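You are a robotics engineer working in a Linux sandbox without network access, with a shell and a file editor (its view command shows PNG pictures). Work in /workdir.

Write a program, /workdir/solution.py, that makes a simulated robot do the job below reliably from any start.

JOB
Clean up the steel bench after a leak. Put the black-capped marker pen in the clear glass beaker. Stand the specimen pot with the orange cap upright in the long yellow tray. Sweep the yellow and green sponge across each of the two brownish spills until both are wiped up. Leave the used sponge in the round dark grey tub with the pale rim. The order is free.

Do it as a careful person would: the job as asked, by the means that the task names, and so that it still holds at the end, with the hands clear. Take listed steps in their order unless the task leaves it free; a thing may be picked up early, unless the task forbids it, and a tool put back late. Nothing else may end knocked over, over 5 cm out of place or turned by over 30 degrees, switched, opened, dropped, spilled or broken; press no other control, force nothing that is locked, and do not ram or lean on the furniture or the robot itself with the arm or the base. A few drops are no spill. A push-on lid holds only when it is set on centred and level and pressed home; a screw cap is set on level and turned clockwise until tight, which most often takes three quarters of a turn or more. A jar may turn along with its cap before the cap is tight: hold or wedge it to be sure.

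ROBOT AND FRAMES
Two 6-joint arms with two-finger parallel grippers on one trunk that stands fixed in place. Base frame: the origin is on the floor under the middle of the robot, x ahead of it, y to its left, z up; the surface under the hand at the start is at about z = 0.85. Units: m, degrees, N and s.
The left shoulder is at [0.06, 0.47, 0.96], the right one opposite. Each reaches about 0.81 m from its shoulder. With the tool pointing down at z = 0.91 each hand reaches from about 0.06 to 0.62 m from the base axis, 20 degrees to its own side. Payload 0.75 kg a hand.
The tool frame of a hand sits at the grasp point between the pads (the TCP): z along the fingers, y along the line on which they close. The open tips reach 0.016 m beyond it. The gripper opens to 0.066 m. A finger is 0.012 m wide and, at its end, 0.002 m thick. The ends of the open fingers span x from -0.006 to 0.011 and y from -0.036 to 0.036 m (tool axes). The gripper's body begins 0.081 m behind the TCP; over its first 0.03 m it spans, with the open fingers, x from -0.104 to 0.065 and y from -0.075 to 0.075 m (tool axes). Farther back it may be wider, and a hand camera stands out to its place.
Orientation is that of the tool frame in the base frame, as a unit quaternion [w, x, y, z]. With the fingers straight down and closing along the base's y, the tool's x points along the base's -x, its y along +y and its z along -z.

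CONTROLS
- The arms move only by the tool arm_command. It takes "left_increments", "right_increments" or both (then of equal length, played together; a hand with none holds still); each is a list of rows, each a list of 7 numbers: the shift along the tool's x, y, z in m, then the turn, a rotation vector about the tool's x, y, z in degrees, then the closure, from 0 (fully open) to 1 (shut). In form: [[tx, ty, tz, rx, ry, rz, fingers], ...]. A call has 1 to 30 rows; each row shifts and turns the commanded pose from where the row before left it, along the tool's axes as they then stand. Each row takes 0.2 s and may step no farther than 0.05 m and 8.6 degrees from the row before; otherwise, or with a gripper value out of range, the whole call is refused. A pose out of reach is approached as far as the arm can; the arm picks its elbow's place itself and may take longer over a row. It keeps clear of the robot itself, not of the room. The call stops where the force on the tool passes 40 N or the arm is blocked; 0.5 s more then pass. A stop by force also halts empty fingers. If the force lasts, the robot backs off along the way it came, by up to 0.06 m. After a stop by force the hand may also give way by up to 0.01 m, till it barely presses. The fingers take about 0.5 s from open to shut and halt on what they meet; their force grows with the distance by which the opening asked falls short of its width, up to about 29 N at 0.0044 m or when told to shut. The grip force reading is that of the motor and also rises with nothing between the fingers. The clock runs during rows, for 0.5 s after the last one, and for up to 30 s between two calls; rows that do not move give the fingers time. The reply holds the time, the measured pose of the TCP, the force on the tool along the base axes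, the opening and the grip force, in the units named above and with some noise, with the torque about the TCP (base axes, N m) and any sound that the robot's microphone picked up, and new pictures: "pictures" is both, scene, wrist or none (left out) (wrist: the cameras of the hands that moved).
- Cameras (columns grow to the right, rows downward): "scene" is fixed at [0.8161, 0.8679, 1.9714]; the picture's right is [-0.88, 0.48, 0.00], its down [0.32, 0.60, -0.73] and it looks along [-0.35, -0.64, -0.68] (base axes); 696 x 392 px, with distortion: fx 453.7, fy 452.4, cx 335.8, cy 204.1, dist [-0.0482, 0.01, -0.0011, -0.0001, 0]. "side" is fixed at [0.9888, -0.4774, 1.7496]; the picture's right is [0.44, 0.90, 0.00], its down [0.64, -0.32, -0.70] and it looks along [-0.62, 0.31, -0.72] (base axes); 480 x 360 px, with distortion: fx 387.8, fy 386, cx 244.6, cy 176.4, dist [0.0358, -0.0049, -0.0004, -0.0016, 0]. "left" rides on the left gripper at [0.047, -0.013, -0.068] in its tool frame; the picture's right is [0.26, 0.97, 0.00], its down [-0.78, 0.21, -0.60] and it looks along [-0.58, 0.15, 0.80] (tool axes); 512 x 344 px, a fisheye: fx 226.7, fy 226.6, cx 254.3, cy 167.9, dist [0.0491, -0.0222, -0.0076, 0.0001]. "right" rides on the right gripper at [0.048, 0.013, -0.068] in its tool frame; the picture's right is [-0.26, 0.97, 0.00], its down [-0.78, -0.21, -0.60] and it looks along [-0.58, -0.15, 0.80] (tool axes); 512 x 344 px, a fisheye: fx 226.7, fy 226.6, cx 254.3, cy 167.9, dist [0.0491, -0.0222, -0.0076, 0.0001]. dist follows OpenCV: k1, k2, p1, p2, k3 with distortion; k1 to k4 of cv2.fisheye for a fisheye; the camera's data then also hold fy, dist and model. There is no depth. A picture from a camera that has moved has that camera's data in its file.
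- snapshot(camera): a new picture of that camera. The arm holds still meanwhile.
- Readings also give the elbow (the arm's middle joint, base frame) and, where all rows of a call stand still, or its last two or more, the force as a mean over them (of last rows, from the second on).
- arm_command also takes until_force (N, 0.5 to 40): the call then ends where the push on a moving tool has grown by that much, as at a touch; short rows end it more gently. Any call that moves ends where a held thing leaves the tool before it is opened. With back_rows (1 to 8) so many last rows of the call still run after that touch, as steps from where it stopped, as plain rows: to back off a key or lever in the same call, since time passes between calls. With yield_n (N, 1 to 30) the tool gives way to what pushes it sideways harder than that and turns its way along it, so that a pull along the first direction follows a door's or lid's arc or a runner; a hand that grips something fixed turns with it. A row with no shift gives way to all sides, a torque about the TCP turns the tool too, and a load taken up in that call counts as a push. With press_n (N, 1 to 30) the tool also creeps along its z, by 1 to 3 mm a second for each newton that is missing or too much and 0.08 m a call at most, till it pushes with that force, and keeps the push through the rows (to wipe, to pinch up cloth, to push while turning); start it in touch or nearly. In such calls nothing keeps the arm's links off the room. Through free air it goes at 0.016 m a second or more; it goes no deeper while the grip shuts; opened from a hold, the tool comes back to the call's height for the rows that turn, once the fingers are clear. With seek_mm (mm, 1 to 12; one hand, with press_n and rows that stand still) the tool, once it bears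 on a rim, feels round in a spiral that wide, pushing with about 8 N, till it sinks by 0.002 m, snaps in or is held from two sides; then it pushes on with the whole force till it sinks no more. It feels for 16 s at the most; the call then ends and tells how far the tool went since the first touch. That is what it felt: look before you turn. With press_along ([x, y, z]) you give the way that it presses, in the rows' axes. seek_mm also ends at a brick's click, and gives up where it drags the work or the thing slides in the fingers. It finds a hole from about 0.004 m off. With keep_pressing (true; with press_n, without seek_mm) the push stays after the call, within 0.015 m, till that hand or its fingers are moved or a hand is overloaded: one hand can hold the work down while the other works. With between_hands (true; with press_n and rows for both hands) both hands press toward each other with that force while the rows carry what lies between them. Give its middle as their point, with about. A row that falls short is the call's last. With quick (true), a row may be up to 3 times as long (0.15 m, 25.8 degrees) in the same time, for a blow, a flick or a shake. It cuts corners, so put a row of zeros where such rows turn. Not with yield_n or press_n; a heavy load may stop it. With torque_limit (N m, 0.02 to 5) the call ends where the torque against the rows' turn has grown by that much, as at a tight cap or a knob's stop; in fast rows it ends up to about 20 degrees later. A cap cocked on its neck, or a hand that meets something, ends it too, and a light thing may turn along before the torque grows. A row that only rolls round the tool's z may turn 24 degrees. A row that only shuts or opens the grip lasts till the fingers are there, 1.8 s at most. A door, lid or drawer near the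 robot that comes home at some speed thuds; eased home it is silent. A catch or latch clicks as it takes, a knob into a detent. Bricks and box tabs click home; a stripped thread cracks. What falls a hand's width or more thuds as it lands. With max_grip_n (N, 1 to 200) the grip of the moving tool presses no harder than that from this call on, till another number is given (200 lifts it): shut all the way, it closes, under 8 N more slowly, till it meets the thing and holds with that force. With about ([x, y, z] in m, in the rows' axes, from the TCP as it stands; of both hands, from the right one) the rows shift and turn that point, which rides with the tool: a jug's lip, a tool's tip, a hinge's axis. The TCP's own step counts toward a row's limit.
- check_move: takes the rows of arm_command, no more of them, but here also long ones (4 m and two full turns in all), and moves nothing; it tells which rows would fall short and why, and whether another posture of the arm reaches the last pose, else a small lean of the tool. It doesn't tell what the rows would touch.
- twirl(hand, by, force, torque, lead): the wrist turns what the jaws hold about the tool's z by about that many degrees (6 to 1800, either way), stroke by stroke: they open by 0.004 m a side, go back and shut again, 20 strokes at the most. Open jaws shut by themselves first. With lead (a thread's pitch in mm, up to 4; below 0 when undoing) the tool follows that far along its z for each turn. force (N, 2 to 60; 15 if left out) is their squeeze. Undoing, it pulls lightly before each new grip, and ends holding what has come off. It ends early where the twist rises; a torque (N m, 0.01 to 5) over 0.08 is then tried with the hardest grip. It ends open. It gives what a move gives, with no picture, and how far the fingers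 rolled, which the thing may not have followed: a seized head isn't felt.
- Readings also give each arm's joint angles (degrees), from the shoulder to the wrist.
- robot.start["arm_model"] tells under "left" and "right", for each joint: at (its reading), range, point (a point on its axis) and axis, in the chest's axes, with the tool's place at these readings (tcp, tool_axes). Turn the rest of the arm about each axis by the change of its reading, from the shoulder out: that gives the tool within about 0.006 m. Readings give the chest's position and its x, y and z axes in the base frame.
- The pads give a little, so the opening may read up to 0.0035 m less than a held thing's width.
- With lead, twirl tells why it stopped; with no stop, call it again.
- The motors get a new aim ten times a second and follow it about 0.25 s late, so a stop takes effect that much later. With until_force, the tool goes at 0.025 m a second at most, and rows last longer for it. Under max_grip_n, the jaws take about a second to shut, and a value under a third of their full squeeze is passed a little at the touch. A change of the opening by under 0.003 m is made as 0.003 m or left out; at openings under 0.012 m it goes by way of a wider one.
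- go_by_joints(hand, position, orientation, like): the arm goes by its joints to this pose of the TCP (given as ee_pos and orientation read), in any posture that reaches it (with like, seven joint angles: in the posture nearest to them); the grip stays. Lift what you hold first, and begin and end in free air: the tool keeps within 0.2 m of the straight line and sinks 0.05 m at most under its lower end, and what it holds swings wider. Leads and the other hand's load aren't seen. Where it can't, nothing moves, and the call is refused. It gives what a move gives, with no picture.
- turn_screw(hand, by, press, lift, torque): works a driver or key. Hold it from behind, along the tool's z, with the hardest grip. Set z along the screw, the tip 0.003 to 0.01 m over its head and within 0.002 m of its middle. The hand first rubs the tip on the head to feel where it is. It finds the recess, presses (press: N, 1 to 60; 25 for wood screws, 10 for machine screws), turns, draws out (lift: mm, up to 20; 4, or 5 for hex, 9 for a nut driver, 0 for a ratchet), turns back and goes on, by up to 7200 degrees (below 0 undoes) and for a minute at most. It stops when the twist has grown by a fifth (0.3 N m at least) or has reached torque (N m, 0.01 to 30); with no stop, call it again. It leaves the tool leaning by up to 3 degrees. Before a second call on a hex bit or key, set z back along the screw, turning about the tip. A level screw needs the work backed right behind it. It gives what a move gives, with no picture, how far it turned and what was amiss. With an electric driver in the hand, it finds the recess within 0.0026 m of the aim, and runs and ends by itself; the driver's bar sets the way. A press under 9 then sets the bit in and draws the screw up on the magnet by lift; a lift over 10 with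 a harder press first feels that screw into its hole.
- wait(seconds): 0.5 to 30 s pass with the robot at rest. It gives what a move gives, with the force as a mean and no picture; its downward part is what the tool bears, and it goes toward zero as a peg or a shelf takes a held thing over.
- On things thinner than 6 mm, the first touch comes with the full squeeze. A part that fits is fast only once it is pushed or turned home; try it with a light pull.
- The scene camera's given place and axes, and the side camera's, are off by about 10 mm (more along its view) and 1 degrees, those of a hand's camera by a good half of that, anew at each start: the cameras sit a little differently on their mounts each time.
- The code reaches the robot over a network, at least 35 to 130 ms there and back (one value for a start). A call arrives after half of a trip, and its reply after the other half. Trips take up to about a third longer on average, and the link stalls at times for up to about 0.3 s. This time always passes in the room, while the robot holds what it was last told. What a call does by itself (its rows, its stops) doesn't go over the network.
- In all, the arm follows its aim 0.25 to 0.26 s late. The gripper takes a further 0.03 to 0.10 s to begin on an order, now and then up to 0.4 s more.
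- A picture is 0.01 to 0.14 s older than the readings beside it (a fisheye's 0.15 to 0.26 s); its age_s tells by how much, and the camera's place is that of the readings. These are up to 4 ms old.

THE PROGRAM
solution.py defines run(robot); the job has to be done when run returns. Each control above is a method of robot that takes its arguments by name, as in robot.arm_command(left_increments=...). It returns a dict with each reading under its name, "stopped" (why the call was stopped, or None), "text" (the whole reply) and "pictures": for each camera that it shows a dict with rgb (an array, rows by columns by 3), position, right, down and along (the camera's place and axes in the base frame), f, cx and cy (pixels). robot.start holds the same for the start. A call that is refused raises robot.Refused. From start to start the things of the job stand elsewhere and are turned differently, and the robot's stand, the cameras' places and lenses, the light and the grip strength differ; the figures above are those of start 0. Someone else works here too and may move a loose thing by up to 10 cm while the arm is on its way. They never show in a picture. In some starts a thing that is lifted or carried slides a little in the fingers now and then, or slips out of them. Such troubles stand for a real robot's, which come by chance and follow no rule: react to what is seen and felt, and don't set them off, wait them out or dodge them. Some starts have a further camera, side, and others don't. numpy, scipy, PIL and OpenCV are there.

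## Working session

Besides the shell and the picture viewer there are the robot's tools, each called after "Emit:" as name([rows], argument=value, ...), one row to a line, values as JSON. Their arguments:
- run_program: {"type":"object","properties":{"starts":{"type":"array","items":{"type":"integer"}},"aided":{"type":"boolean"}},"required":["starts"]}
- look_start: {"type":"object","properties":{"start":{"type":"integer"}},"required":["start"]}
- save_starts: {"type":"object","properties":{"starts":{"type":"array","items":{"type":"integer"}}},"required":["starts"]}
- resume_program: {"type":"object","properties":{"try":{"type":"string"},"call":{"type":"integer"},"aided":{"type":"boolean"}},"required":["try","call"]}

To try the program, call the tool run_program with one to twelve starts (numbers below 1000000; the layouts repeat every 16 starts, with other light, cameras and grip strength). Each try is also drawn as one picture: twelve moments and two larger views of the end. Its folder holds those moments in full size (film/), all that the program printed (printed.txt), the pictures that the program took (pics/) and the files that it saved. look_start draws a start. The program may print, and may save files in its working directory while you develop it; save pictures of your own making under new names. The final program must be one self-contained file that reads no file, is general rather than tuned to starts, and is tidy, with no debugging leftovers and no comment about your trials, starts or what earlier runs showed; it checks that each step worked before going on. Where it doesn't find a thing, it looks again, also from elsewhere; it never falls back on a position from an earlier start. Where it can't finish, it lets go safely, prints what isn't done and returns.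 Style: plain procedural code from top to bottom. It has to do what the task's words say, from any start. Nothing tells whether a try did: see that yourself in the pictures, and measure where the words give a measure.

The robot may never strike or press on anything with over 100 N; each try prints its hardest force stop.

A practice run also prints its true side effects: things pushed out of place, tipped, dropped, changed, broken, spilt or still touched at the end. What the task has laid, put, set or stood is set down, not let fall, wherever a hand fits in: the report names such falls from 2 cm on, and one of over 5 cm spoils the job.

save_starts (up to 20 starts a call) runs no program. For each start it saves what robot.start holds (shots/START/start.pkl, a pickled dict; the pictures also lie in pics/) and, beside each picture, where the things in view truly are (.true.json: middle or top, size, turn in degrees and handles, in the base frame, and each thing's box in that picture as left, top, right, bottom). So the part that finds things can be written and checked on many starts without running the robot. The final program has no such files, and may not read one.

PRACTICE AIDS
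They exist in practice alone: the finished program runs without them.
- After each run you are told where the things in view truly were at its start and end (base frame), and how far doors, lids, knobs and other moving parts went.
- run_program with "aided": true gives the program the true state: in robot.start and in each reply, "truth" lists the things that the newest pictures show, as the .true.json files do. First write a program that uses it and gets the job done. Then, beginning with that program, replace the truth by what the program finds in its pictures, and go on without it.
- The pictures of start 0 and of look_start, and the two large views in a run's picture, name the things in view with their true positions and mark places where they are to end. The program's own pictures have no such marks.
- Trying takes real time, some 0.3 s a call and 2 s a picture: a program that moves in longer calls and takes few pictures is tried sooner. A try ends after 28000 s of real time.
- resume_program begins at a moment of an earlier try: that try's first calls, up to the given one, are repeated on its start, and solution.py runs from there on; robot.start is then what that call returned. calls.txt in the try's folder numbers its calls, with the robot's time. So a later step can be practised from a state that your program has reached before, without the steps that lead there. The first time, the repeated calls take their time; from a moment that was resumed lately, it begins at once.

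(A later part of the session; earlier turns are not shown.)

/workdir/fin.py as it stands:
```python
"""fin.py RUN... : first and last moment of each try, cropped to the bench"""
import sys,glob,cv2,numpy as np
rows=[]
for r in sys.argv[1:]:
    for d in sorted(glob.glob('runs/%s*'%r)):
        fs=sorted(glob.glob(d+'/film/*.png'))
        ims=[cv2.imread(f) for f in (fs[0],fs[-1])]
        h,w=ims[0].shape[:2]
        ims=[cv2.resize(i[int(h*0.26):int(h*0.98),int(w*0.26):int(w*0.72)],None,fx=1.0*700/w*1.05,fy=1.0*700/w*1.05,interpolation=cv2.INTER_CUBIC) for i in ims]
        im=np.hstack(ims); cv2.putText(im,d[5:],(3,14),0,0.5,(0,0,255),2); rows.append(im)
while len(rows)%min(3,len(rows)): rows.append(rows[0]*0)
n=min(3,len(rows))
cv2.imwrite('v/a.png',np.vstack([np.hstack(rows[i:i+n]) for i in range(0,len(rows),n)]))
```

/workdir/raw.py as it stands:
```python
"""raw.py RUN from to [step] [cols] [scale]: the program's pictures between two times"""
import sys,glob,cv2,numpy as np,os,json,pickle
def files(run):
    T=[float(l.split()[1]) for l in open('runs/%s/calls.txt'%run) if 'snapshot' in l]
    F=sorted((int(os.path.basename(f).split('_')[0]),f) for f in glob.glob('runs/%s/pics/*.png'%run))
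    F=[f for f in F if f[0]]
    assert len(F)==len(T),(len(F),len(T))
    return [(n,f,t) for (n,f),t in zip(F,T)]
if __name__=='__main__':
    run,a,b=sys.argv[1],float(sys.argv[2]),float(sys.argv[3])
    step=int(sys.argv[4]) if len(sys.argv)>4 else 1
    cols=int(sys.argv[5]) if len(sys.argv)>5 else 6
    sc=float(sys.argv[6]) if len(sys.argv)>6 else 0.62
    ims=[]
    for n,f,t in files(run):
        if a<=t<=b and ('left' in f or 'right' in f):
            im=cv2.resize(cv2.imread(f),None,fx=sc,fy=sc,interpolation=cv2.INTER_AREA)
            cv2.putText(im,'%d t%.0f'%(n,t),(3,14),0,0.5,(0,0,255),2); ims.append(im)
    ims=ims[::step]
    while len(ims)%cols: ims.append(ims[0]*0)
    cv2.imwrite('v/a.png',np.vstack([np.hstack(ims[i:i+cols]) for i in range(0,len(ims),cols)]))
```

View /workdir/v/a.png

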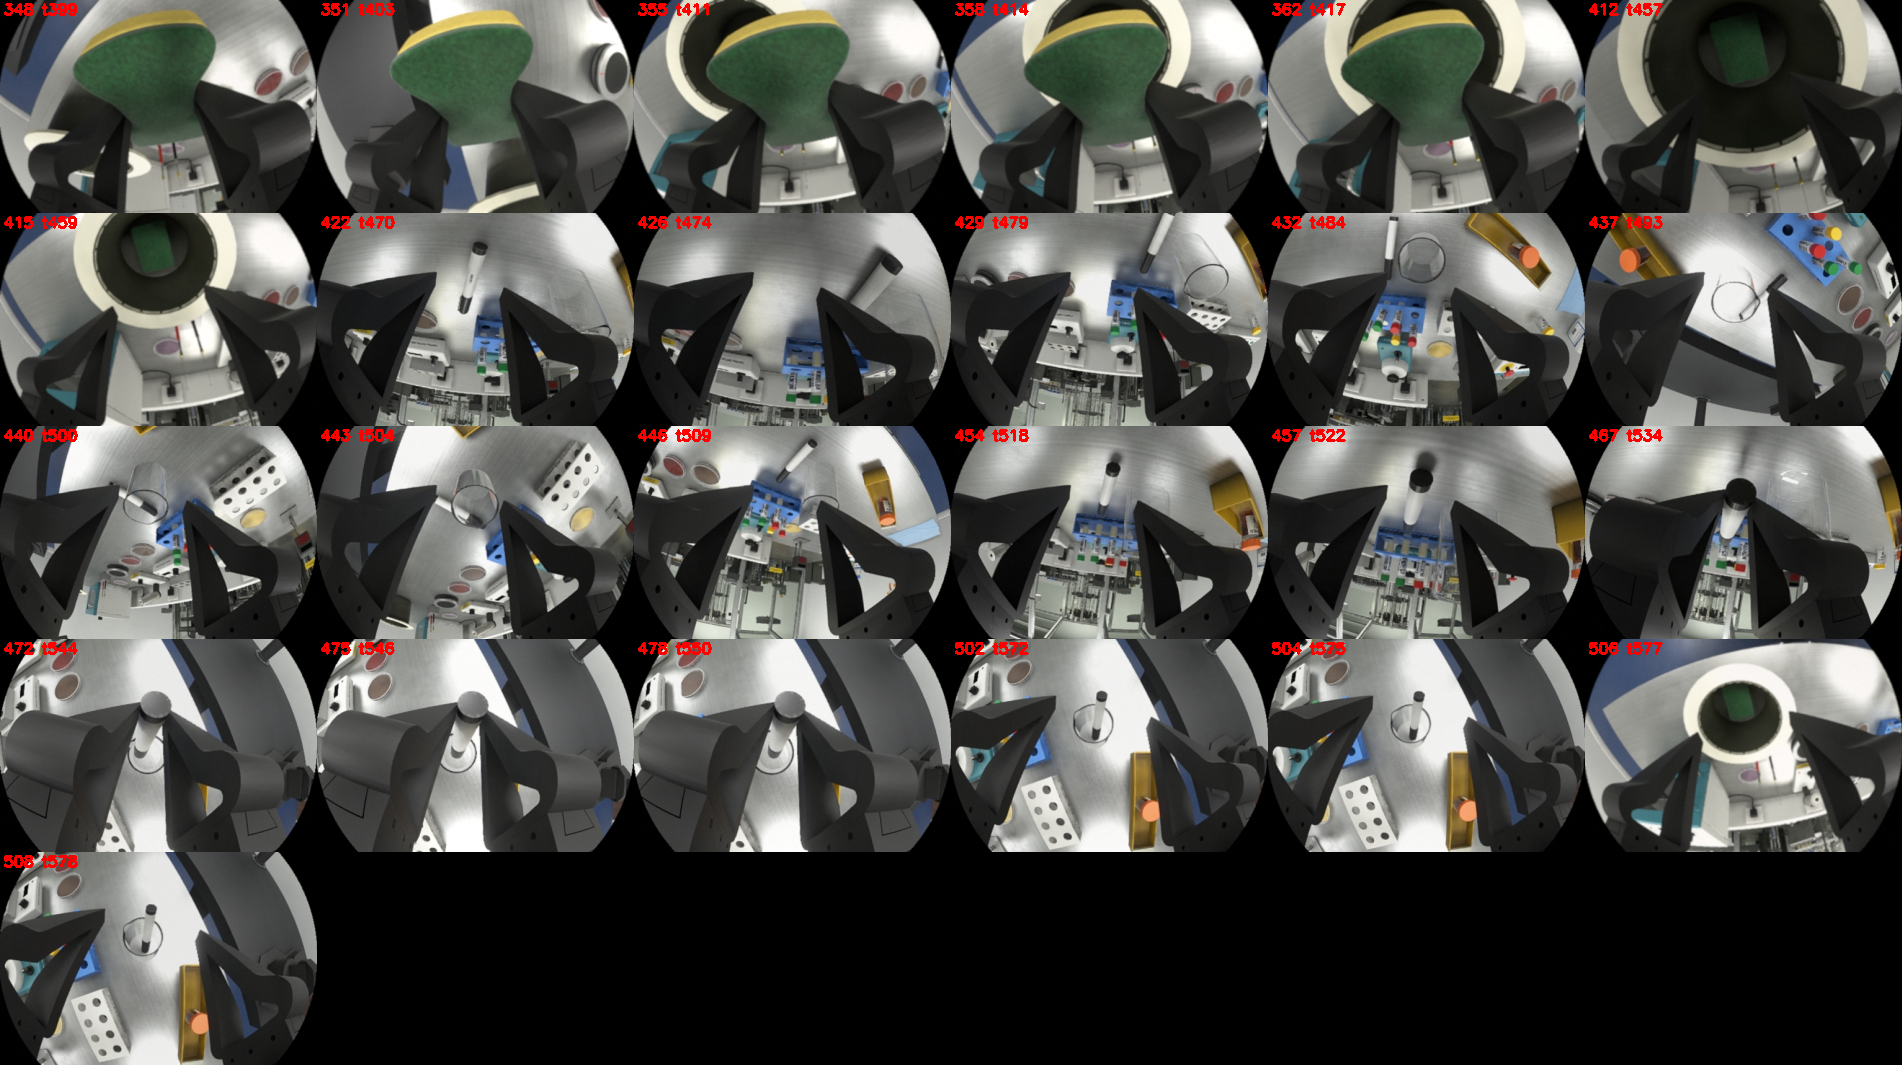

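Emit:
run_program(starts=[123,124,125,126,127,128])

```text
start 123: the program ran to its end; ended at 390 s after 308 calls; force stops 0; side effects: none; picture: runs/052_start123/film.png
truly, at the start (base frame, m): marker pen middle [0.38, 0.13, 0.859], turned -88.0 degrees; lab beaker middle [0.384, 0.421, 0.897], turned -174.0 degrees; specimen pot middle [0.255, -0.08, 0.884], turned 90.0 degrees; drip tray top [0.286, 0.41, 0.854], turned 88.0 degrees; sponge middle [0.242, 0.053, 0.866]; waste tub middle [0.336, -0.535, 0.92], turned 47.0 degrees; wire loop middle [0.531, -0.422, 0.96], turned 90.0 degrees; wire loop middle [0.531, -0.378, 0.96], turned 90.0 degrees; pot cap middle [0.255, -0.08, 0.915], turned 90.0 degrees; incubator switch middle [0.6, -0.65, 1.111], turned to 0.0 degrees (shut 0.0, open 90.0); tube cap middle [0.517, 0.202, 0.948], turned -99.0 degrees; tube cap middle [0.517, 0.238, 0.948], turned -110.0 degrees; loop stand middle [0.525, -0.4, 0.872], turned -90.0 degrees; tube cap middle [0.553, 0.166, 0.948], turned -66.0 degrees; sample tube middle [0.517, 0.202, 0.903], turned -99.0 degrees; tube cap middle [0.553, 0.238, 0.948], turned -77.0 degrees
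truly, at the end (base frame, m): marker pen middle [0.383, 0.406, 0.921], turned 91.0 degrees; lab beaker middle [0.386, 0.421, 0.897], turned -174.0 degrees; specimen pot middle [0.287, 0.403, 0.888], turned -146.0 degrees; drip tray top [0.286, 0.41, 0.854], turned 88.0 degrees; sponge middle [0.341, -0.525, 0.87]; waste tub middle [0.34, -0.532, 0.92], turned 49.0 degrees; pot cap middle [0.287, 0.403, 0.919], turned -146.0 degrees; yellow drip tray middle [0.286, 0.408, 0.871], turned 88.0 degrees; wire loop middle [0.531, -0.422, 0.96], turned 90.0 degrees; wire loop middle [0.531, -0.378, 0.96], turned 90.0 degrees; incubator switch middle [0.6, -0.65, 1.111], turned to 0.0 degrees (shut 0.0, open 90.0); white tube rack middle [0.535, 0.41, 0.875], turned -90.0 degrees; loop stand middle [0.525, -0.4, 0.872], turned -90.0 degrees; tube cap middle [0.553, 0.274, 0.948], turned -88.0 degrees; tube cap middle [0.517, 0.238, 0.948], turned -110.0 degrees; pot cap middle [0.52, 0.68, 0.915], turned -85.0 degrees
truly, parts that move: incubator switch turns from 0 (shut) to 90 (open) degrees: 0 at the start, 0 to 0 on the way, 0 at the end; turntable disc turns from 0 (shut) to 360 (open) degrees: 0 at the start, 0 to 0 on the way, 0 at the end; incubator door turns from 0 (shut) to 110 (open) degrees: 0 at the start, 0 to 0 on the way, 0 at the end; steriliser switch turns from 0 (shut) to 90 (open) degrees: 0 at the start, 0 to 0 on the way, 0 at the end; block heater switch turns from 0 (shut) to 90 (open) degrees: 0 at the start, 0 to 0 on the way, 0 at the end

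start 124: the program ran to its end; ended at 458 s after 385 calls; force stops 0; side effects: none; picture: runs/052_start124/film.png
truly, at the start (base frame, m): marker pen middle [0.394, 0.204, 0.859], turned 90.0 degrees; lab beaker middle [0.475, 0.27, 0.897], turned 55.0 degrees; specimen pot middle [0.305, -0.03, 0.884], turned 90.0 degrees; drip tray top [0.353, 0.534, 0.854], turned -74.0 degrees; sponge middle [0.314, 0.276, 0.866]; waste tub middle [0.383, -0.422, 0.92], turned 24.0 degrees; wire loop middle [0.581, -0.372, 0.96], turned 90.0 degrees; pot cap middle [0.305, -0.03, 0.915], turned 90.0 degrees; tube cap middle [0.567, 0.252, 0.948], turned -99.0 degrees; tube cap middle [0.567, 0.288, 0.948], turned -110.0 degrees; incubator switch middle [0.65, -0.6, 1.111], turned to 0.0 degrees (shut 0.0, open 90.0); wire loop middle [0.581, -0.328, 0.96], turned 90.0 degrees; tube cap middle [0.603, 0.216, 0.948], turned -66.0 degrees; sample tube middle [0.567, 0.252, 0.903], turned -99.0 degrees; tube cap middle [0.603, 0.288, 0.948], turned -77.0 degrees; sample tube middle [0.567, 0.288, 0.903], turned -110.0 degrees
truly, at the end (base frame, m): marker pen middle [0.468, 0.256, 0.921], turned 85.0 degrees; lab beaker middle [0.476, 0.269, 0.897], turned 56.0 degrees; specimen pot middle [0.357, 0.529, 0.888], turned -44.0 degrees; drip tray top [0.353, 0.534, 0.854], turned -74.0 degrees; sponge middle [0.378, -0.421, 0.87]; waste tub middle [0.383, -0.422, 0.92], turned 24.0 degrees; pot cap middle [0.357, 0.529, 0.919], turned -44.0 degrees; yellow drip tray middle [0.353, 0.535, 0.871], turned -74.0 degrees; wire loop middle [0.581, -0.372, 0.96], turned 90.0 degrees; incubator switch middle [0.65, -0.6, 1.111], turned to 0.0 degrees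 (shut 0.0, open 90.0); wire loop middle [0.581, -0.328, 0.96], turned 90.0 degrees; tube cap middle [0.567, 0.288, 0.948], turned -110.0 degrees; tube cap middle [0.603, 0.324, 0.948], turned -88.0 degrees; white tube rack middle [0.585, 0.46, 0.875], turned -90.0 degrees; tube cap middle [0.567, 0.252, 0.948], turned -99.0 degrees; incubator door middle [0.592, -0.696, 0.981], turned to 0.0 degrees (shut 0.0, open 110.0)
truly, parts that move: incubator switch turns from 0 (shut) to 90 (open) degrees: 0 at the start, 0 to 0 on the way, 0 at the end; turntable disc turns from 0 (shut) to 360 (open) degrees: 0 at the start, 0 to 0 on the way, 0 at the end; incubator door turns from 0 (shut) to 110 (open) degrees: 0 at the start, 0 to 0 on the way, 0 at the end; steriliser switch turns from 0 (shut) to 90 (open) degrees: 0 at the start, 0 to 0 on the way, 0 at the end

start 125: the program ran to its end; ended at 451 s after 356 calls; force stops 0; side effects: none; picture: runs/052_start125/film.png
truly, at the start (base frame, m): marker pen middle [0.523, 0.294, 0.859], turned 35.0 degrees; lab beaker middle [0.51, 0.425, 0.897], turned -166.0 degrees; specimen pot middle [0.355, 0.02, 0.884], turned 90.0 degrees; drip tray top [0.405, 0.492, 0.854], turned -94.0 degrees; sponge middle [0.363, 0.286, 0.866]; waste tub middle [0.408, -0.331, 0.92], turned 75.0 degrees; pot cap middle [0.355, 0.02, 0.915], turned 90.0 degrees; incubator switch middle [0.7, -0.55, 1.111], turned to 0.0 degrees (shut 0.0, open 90.0); tube cap middle [0.617, 0.302, 0.948], turned -99.0 degrees; wire loop middle [0.631, -0.322, 0.96], turned 90.0 degrees; incubator door middle [0.642, -0.646, 0.981], turned to 0.0 degrees (shut 0.0, open 110.0); tube cap middle [0.617, 0.338, 0.948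], turned -110.0 degrees; yellow drip tray middle [0.405, 0.493, 0.871], turned -94.0 degrees; wire loop middle [0.631, -0.278, 0.96], turned 90.0 degrees; tube cap middle [0.653, 0.266, 0.948], turned -66.0 degrees; sample tube middle [0.617, 0.302, 0.903], turned -99.0 degrees
truly, at the end (base frame, m): marker pen middle [0.515, 0.41, 0.92], turned 91.0 degrees; lab beaker middle [0.51, 0.425, 0.897], turned -166.0 degrees; specimen pot middle [0.409, 0.488, 0.888], turned 125.0 degrees; drip tray top [0.405, 0.492, 0.854], turned -94.0 degrees; sponge middle [0.402, -0.33, 0.87]; waste tub middle [0.408, -0.331, 0.92], turned 75.0 degrees; pot cap middle [0.409, 0.488, 0.919], turned 125.0 degrees; yellow drip tray middle [0.405, 0.494, 0.871], turned -94.0 degrees; tube cap middle [0.617, 0.338, 0.948], turned -110.0 degrees; incubator switch middle [0.7, -0.55, 1.111], turned to 0.0 degrees (shut 0.0, open 90.0); tube cap middle [0.617, 0.302, 0.948], turned -99.0 degrees; wire loop middle [0.631, -0.322, 0.96], turned 90.0 degrees; tube cap middle [0.653, 0.374, 0.948], turned -88.0 degrees; incubator door middle [0.642, -0.646, 0.981], turned to 0.0 degrees (shut 0.0, open 110.0); sample tube middle [0.617, 0.338, 0.903], turned -110.0 degrees; tube cap middle [0.653, 0.338, 0.948], turned -77.0 degrees
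truly, parts that move: incubator switch turns from 0 (shut) to 90 (open) degrees: 0 at the start, 0 to 0 on the way, 0 at the end; incubator door turns from 0 (shut) to 110 (open) degrees: 0 at the start, 0 to 0 on the way, 0 at the end; turntable disc turns from 0 (shut) to 360 (open) degrees: 0 at the start, 0 to 0 on the way, 0 at the end; steriliser switch turns from 0 (shut) to 90 (open) degrees: 0 at the start, 0 to 0 on the way, 0 at the end

start 126: the program ran to its end; ended at 487 s after 377 calls; force stops 0; side effects: none; picture: runs/052_start126/film.png
truly, at the start (base frame, m): marker pen middle [0.413, 0.129, 0.859], turned -68.0 degrees; lab beaker middle [0.431, 0.424, 0.897], turned 66.0 degrees; specimen pot middle [0.255, -0.08, 0.884], turned 90.0 degrees; drip tray top [0.282, 0.395, 0.854], turned 76.0 degrees; sponge middle [0.266, 0.125, 0.866]; waste tub middle [0.331, -0.529, 0.92], turned 133.0 degrees; wire loop middle [0.531, -0.422, 0.96], turned 90.0 degrees; tube cap middle [0.517, 0.202, 0.948], turned -99.0 degrees; tube cap middle [0.517, 0.238, 0.948], turned -110.0 degrees; wire loop middle [0.531, -0.378, 0.96], turned 90.0 degrees; tube cap middle [0.553, 0.238, 0.948], turned -77.0 degrees; tube cap middle [0.553, 0.166, 0.948], turned -66.0 degrees; incubator switch middle [0.6, -0.65, 1.111], turned to 0.0 degrees (shut 0.0, open 90.0); tube cap middle [0.553, 0.274, 0.948], turned -88.0 degrees; sample tube middle [0.517, 0.202, 0.903], turned -99.0 degrees; sample tube middle [0.517, 0.238, 0.903], turned -110.0 degrees
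truly, at the end (base frame, m): marker pen middle [0.435, 0.41, 0.92], turned 82.0 degrees; lab beaker middle [0.431, 0.424, 0.897], turned 66.0 degrees; specimen pot middle [0.285, 0.398, 0.888], turned -78.0 degrees; drip tray top [0.282, 0.395, 0.854], turned 76.0 degrees; sponge middle [0.328, -0.526, 0.87]; waste tub middle [0.331, -0.529, 0.92], turned 133.0 degrees; pot cap middle [0.285, 0.398, 0.919], turned -78.0 degrees; yellow drip tray middle [0.282, 0.394, 0.871], turned 76.0 degrees; wire loop middle [0.531, -0.422, 0.96], turned 90.0 degrees; wire loop middle [0.531, -0.378, 0.96], turned 90.0 degrees; incubator switch middle [0.6, -0.65, 1.111], turned to 0.0 degrees (shut 0.0, open 90.0); white tube rack middle [0.535, 0.41, 0.875], turned -90.0 degrees; loop stand middle [0.525, -0.4, 0.872], turned -90.0 degrees; tube cap middle [0.517, 0.238, 0.948], turned -110.0 degrees; tube cap middle [0.553, 0.274, 0.948], turned -88.0 degrees; pot cap middle [0.52, 0.68, 0.915], turned -85.0 degrees
truly, parts that move: incubator switch turns from 0 (shut) to 90 (open) degrees: 0 at the start, 0 to 0 on the way, 0 at the end; turntable disc turns from 0 (shut) to 360 (open) degrees: 0 at the start, 0 to 0 on the way, 0 at the end; steriliser switch turns from 0 (shut) to 90 (open) degrees: 0 at the start, 0 to 0 on the way, 0 at the end; block heater switch turns from 0 (shut) to 90 (open) degrees: 0 at the start, 0 to 0 on the way, 0 at the end; incubator door turns from 0 (shut) to 110 (open) degrees: 0 at the start, 0 to 0 on the way, 0 at the end

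start 127: the program ran to its end; ended at 541 s after 449 calls; force stops 0; side effects: none; picture: runs/052_start127/film.png
truly, at the start (base frame, m): marker pen middle [0.425, 0.1, 0.859], turned -91.0 degrees; lab beaker middle [0.385, 0.254, 0.897], turned 36.0 degrees; specimen pot middle [0.255, -0.08, 0.884], turned 90.0 degrees; drip tray top [0.328, 0.411, 0.854], turned 18.0 degrees; sponge middle [0.325, 0.156, 0.866]; waste tub middle [0.333, -0.477, 0.92], turned -27.0 degrees; wire loop middle [0.531, -0.422, 0.96], turned 90.0 degrees; wire loop middle [0.531, -0.378, 0.96], turned 90.0 degrees; pot cap middle [0.255, -0.08, 0.915], turned 90.0 degrees; tube cap middle [0.517, 0.202, 0.948], turned -99.0 degrees; incubator switch middle [0.6, -0.65, 1.111], turned to 0.0 degrees (shut 0.0, open 90.0); tube cap middle [0.517, 0.238, 0.948], turned -110.0 degrees; loop stand middle [0.525, -0.4, 0.872], turned -90.0 degrees; tube cap middle [0.553, 0.166, 0.948], turned -66.0 degrees; sample tube middle [0.517, 0.202, 0.903], turned -99.0 degrees; tube cap middle [0.553, 0.238, 0.948], turned -77.0 degrees
truly, at the end (base frame, m): marker pen middle [0.376, 0.243, 0.921], turned 57.0 degrees; lab beaker middle [0.386, 0.253, 0.897], turned 36.0 degrees; specimen pot middle [0.326, 0.41, 0.888], turned -135.0 degrees; drip tray top [0.328, 0.411, 0.854], turned 18.0 degrees; sponge middle [0.327, -0.47, 0.87]; waste tub middle [0.333, -0.477, 0.92], turned -27.0 degrees; pot cap middle [0.326, 0.41, 0.919], turned -135.0 degrees; yellow drip tray middle [0.327, 0.411, 0.871], turned 18.0 degrees; wire loop middle [0.531, -0.422, 0.96], turned 90.0 degrees; wire loop middle [0.531, -0.378, 0.96], turned 90.0 degrees; incubator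 switch middle [0.6, -0.65, 1.111], turned to 0.0 degrees (shut 0.0, open 90.0); loop stand middle [0.525, -0.4, 0.872], turned -90.0 degrees; white tube rack middle [0.535, 0.41, 0.875], turned -90.0 degrees; tube cap middle [0.553, 0.274, 0.948], turned -88.0 degrees; tube cap middle [0.517, 0.238, 0.948], turned -110.0 degrees; pot cap middle [0.52, 0.68, 0.915], turned -85.0 degrees
truly, parts that move: incubator switch turns from 0 (shut) to 90 (open) degrees: 0 at the start, 0 to 0 on the way, 0 at the end; turntable disc turns from 0 (shut) to 360 (open) degrees: 0 at the start, 0 to 0 on the way, 0 at the end; incubator door turns from 0 (shut) to 110 (open) degrees: 0 at the start, 0 to 0 on the way, 0 at the end; block heater switch turns from 0 (shut) to 90 (open) degrees: 0 at the start, 0 to 0 on the way, 0 at the end; steriliser switch turns from 0 (shut) to 90 (open) degrees: 0 at the start, 0 to 0 on the way, 0 at the end
Trouble: the sponge slipped out of the fingers

start 128: the program ran to its end; ended at 428 s after 326 calls; force stops 0; side effects: none; picture: runs/052_start128/film.png
truly, at the start (base frame, m): marker pen middle [0.412, 0.147, 0.859], turned 177.0 degrees; lab beaker middle [0.447, 0.298, 0.897], turned 23.0 degrees; specimen pot middle [0.305, -0.13, 0.884], turned 90.0 degrees; drip tray top [0.296, 0.364, 0.854], turned -81.0 degrees; sponge middle [0.322, 0.069, 0.866]; waste tub middle [0.393, -0.514, 0.92], turned -9.0 degrees; pot cap middle [0.305, -0.13, 0.915], turned 90.0 degrees; tube cap middle [0.567, 0.152, 0.948], turned -99.0 degrees; tube cap middle [0.567, 0.188, 0.948], turned -110.0 degrees; tube cap middle [0.603, 0.116, 0.948], turned -66.0 degrees; sample tube middle [0.567, 0.152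, 0.903], turned -99.0 degrees; yellow drip tray middle [0.296, 0.366, 0.871], turned -81.0 degrees; tube cap middle [0.603, 0.188, 0.948], turned -77.0 degrees; sample tube middle [0.567, 0.188, 0.903], turned -110.0 degrees; tube cap middle [0.603, 0.224, 0.948], turned -88.0 degrees; sample tube middle [0.603, 0.116, 0.903], turned -66.0 degrees
truly, at the end (base frame, m): marker pen middle [0.456, 0.285, 0.921], turned 91.0 degrees; lab beaker middle [0.447, 0.298, 0.897], turned 23.0 degrees; specimen pot middle [0.301, 0.356, 0.888], turned 42.0 degrees; drip tray top [0.296, 0.364, 0.854], turned -81.0 degrees; sponge middle [0.387, -0.508, 0.87]; waste tub middle [0.393, -0.514, 0.92], turned -9.0 degrees; pot cap middle [0.301, 0.356, 0.919], turned 42.0 degrees; yellow drip tray middle [0.296, 0.365, 0.871], turned -81.0 degrees; wire loop middle [0.582, -0.472, 0.96], turned 90.0 degrees; wire loop middle [0.582, -0.428, 0.96], turned 90.0 degrees; pot cap middle [0.57, 0.63, 0.915], turned -85.0 degrees; loop stand middle [0.575, -0.45, 0.872], turned -90.0 degrees; white tube rack middle [0.585, 0.36, 0.875], turned -90.0 degrees; specimen pot middle [0.57, 0.63, 0.884], turned -85.0 degrees; incubator switch middle [0.65, -0.7, 1.111], turned to 0.0 degrees (shut 0.0, open 90.0); tube cap middle [0.567, 0.188, 0.948], turned -110.0 degrees
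truly, parts that move: turntable disc turns from 0 (shut) to 360 (open) degrees: 0 at the start, 0 to 0 on the way, 0 at the end; incubator switch turns from 0 (shut) to 90 (open) degrees: 0 at the start, 0 to 0 on the way, 0 at the end; steriliser switch turns from 0 (shut) to 90 (open) degrees: 0 at the start, 0 to 0 on the way, 0 at the end; incubator door turns from 0 (shut) to 110 (open) degrees: 0 at the start, 0 to 0 on the way, 0 at the end
```

```bash
cd /workdir && python3 fin.py 052 && for s in 123 124 125 126 127 128; do echo "== $s"; cat runs/052_start$s/printed.txt; done; md5sum solution.py final_candidate_3.py; cp v/a.png v/b.png; python3 raw.py 052_start127 115 330 1 7 0.52
```

```text
== 123
== 124
== 125
== 126
== 127
Trouble: the sponge slipped out of the fingers
== 128
2b592f09b2ce8281ff331cbc81d1c8dd  solution.py
2b592f09b2ce8281ff331cbc81d1c8dd  final_candidate_3.py
```

View /workdir/v/b.png

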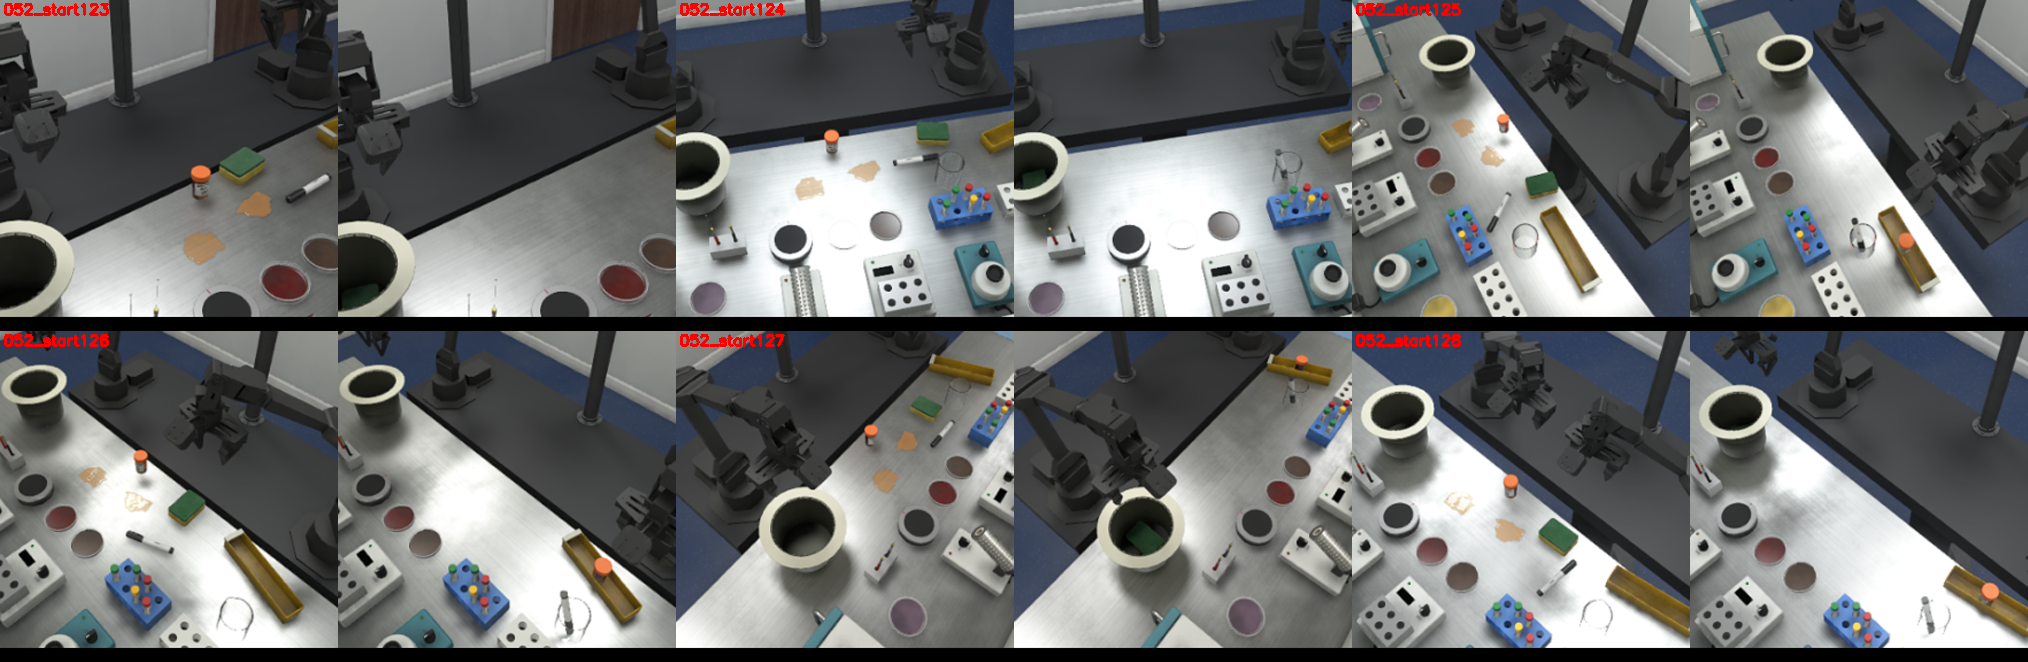

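View /workdir/v/a.png

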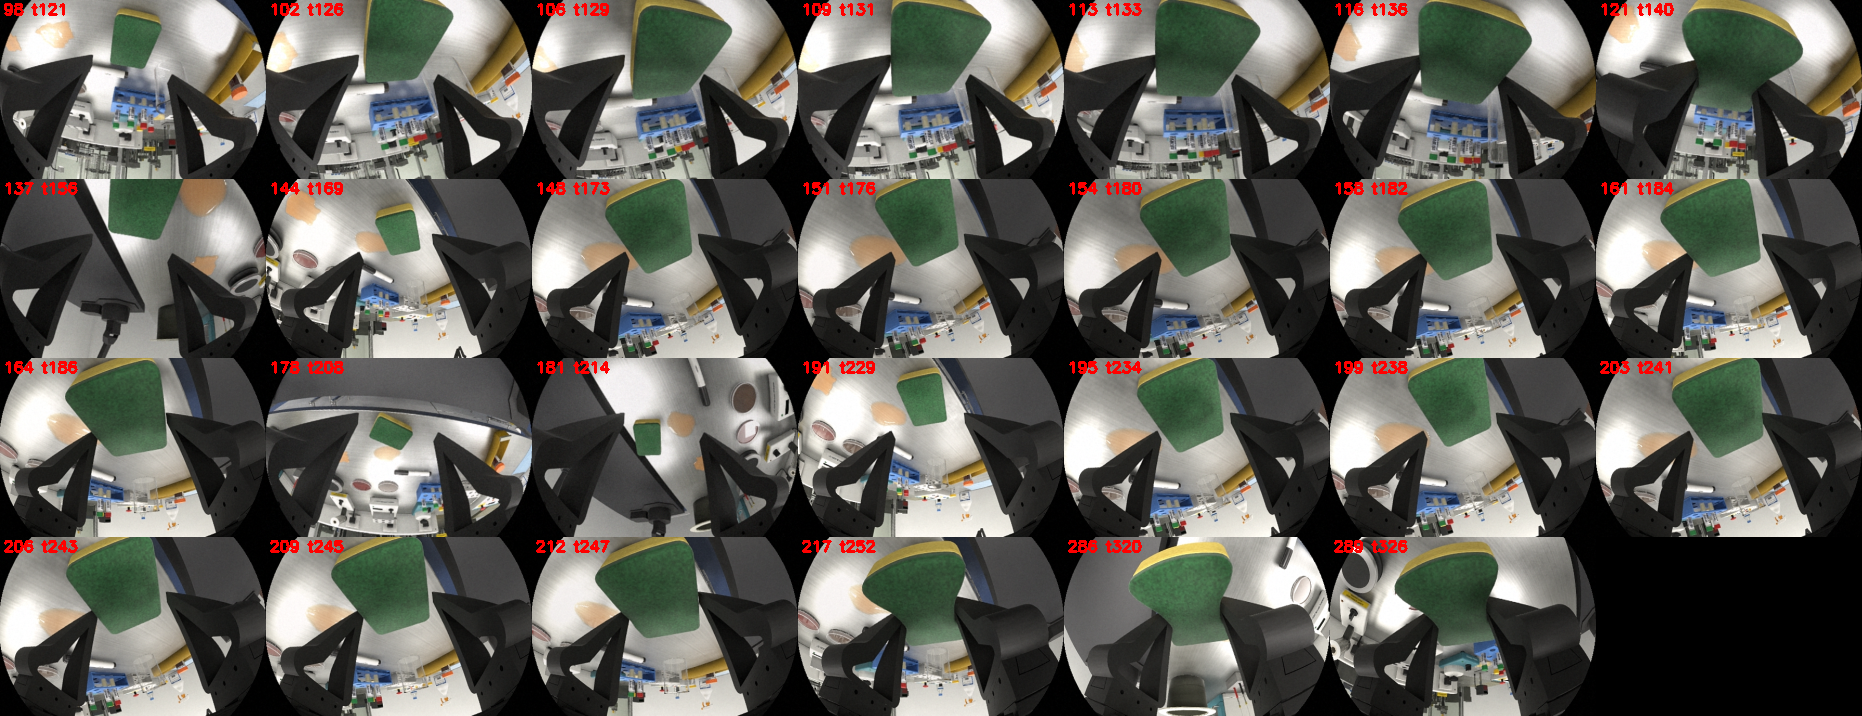

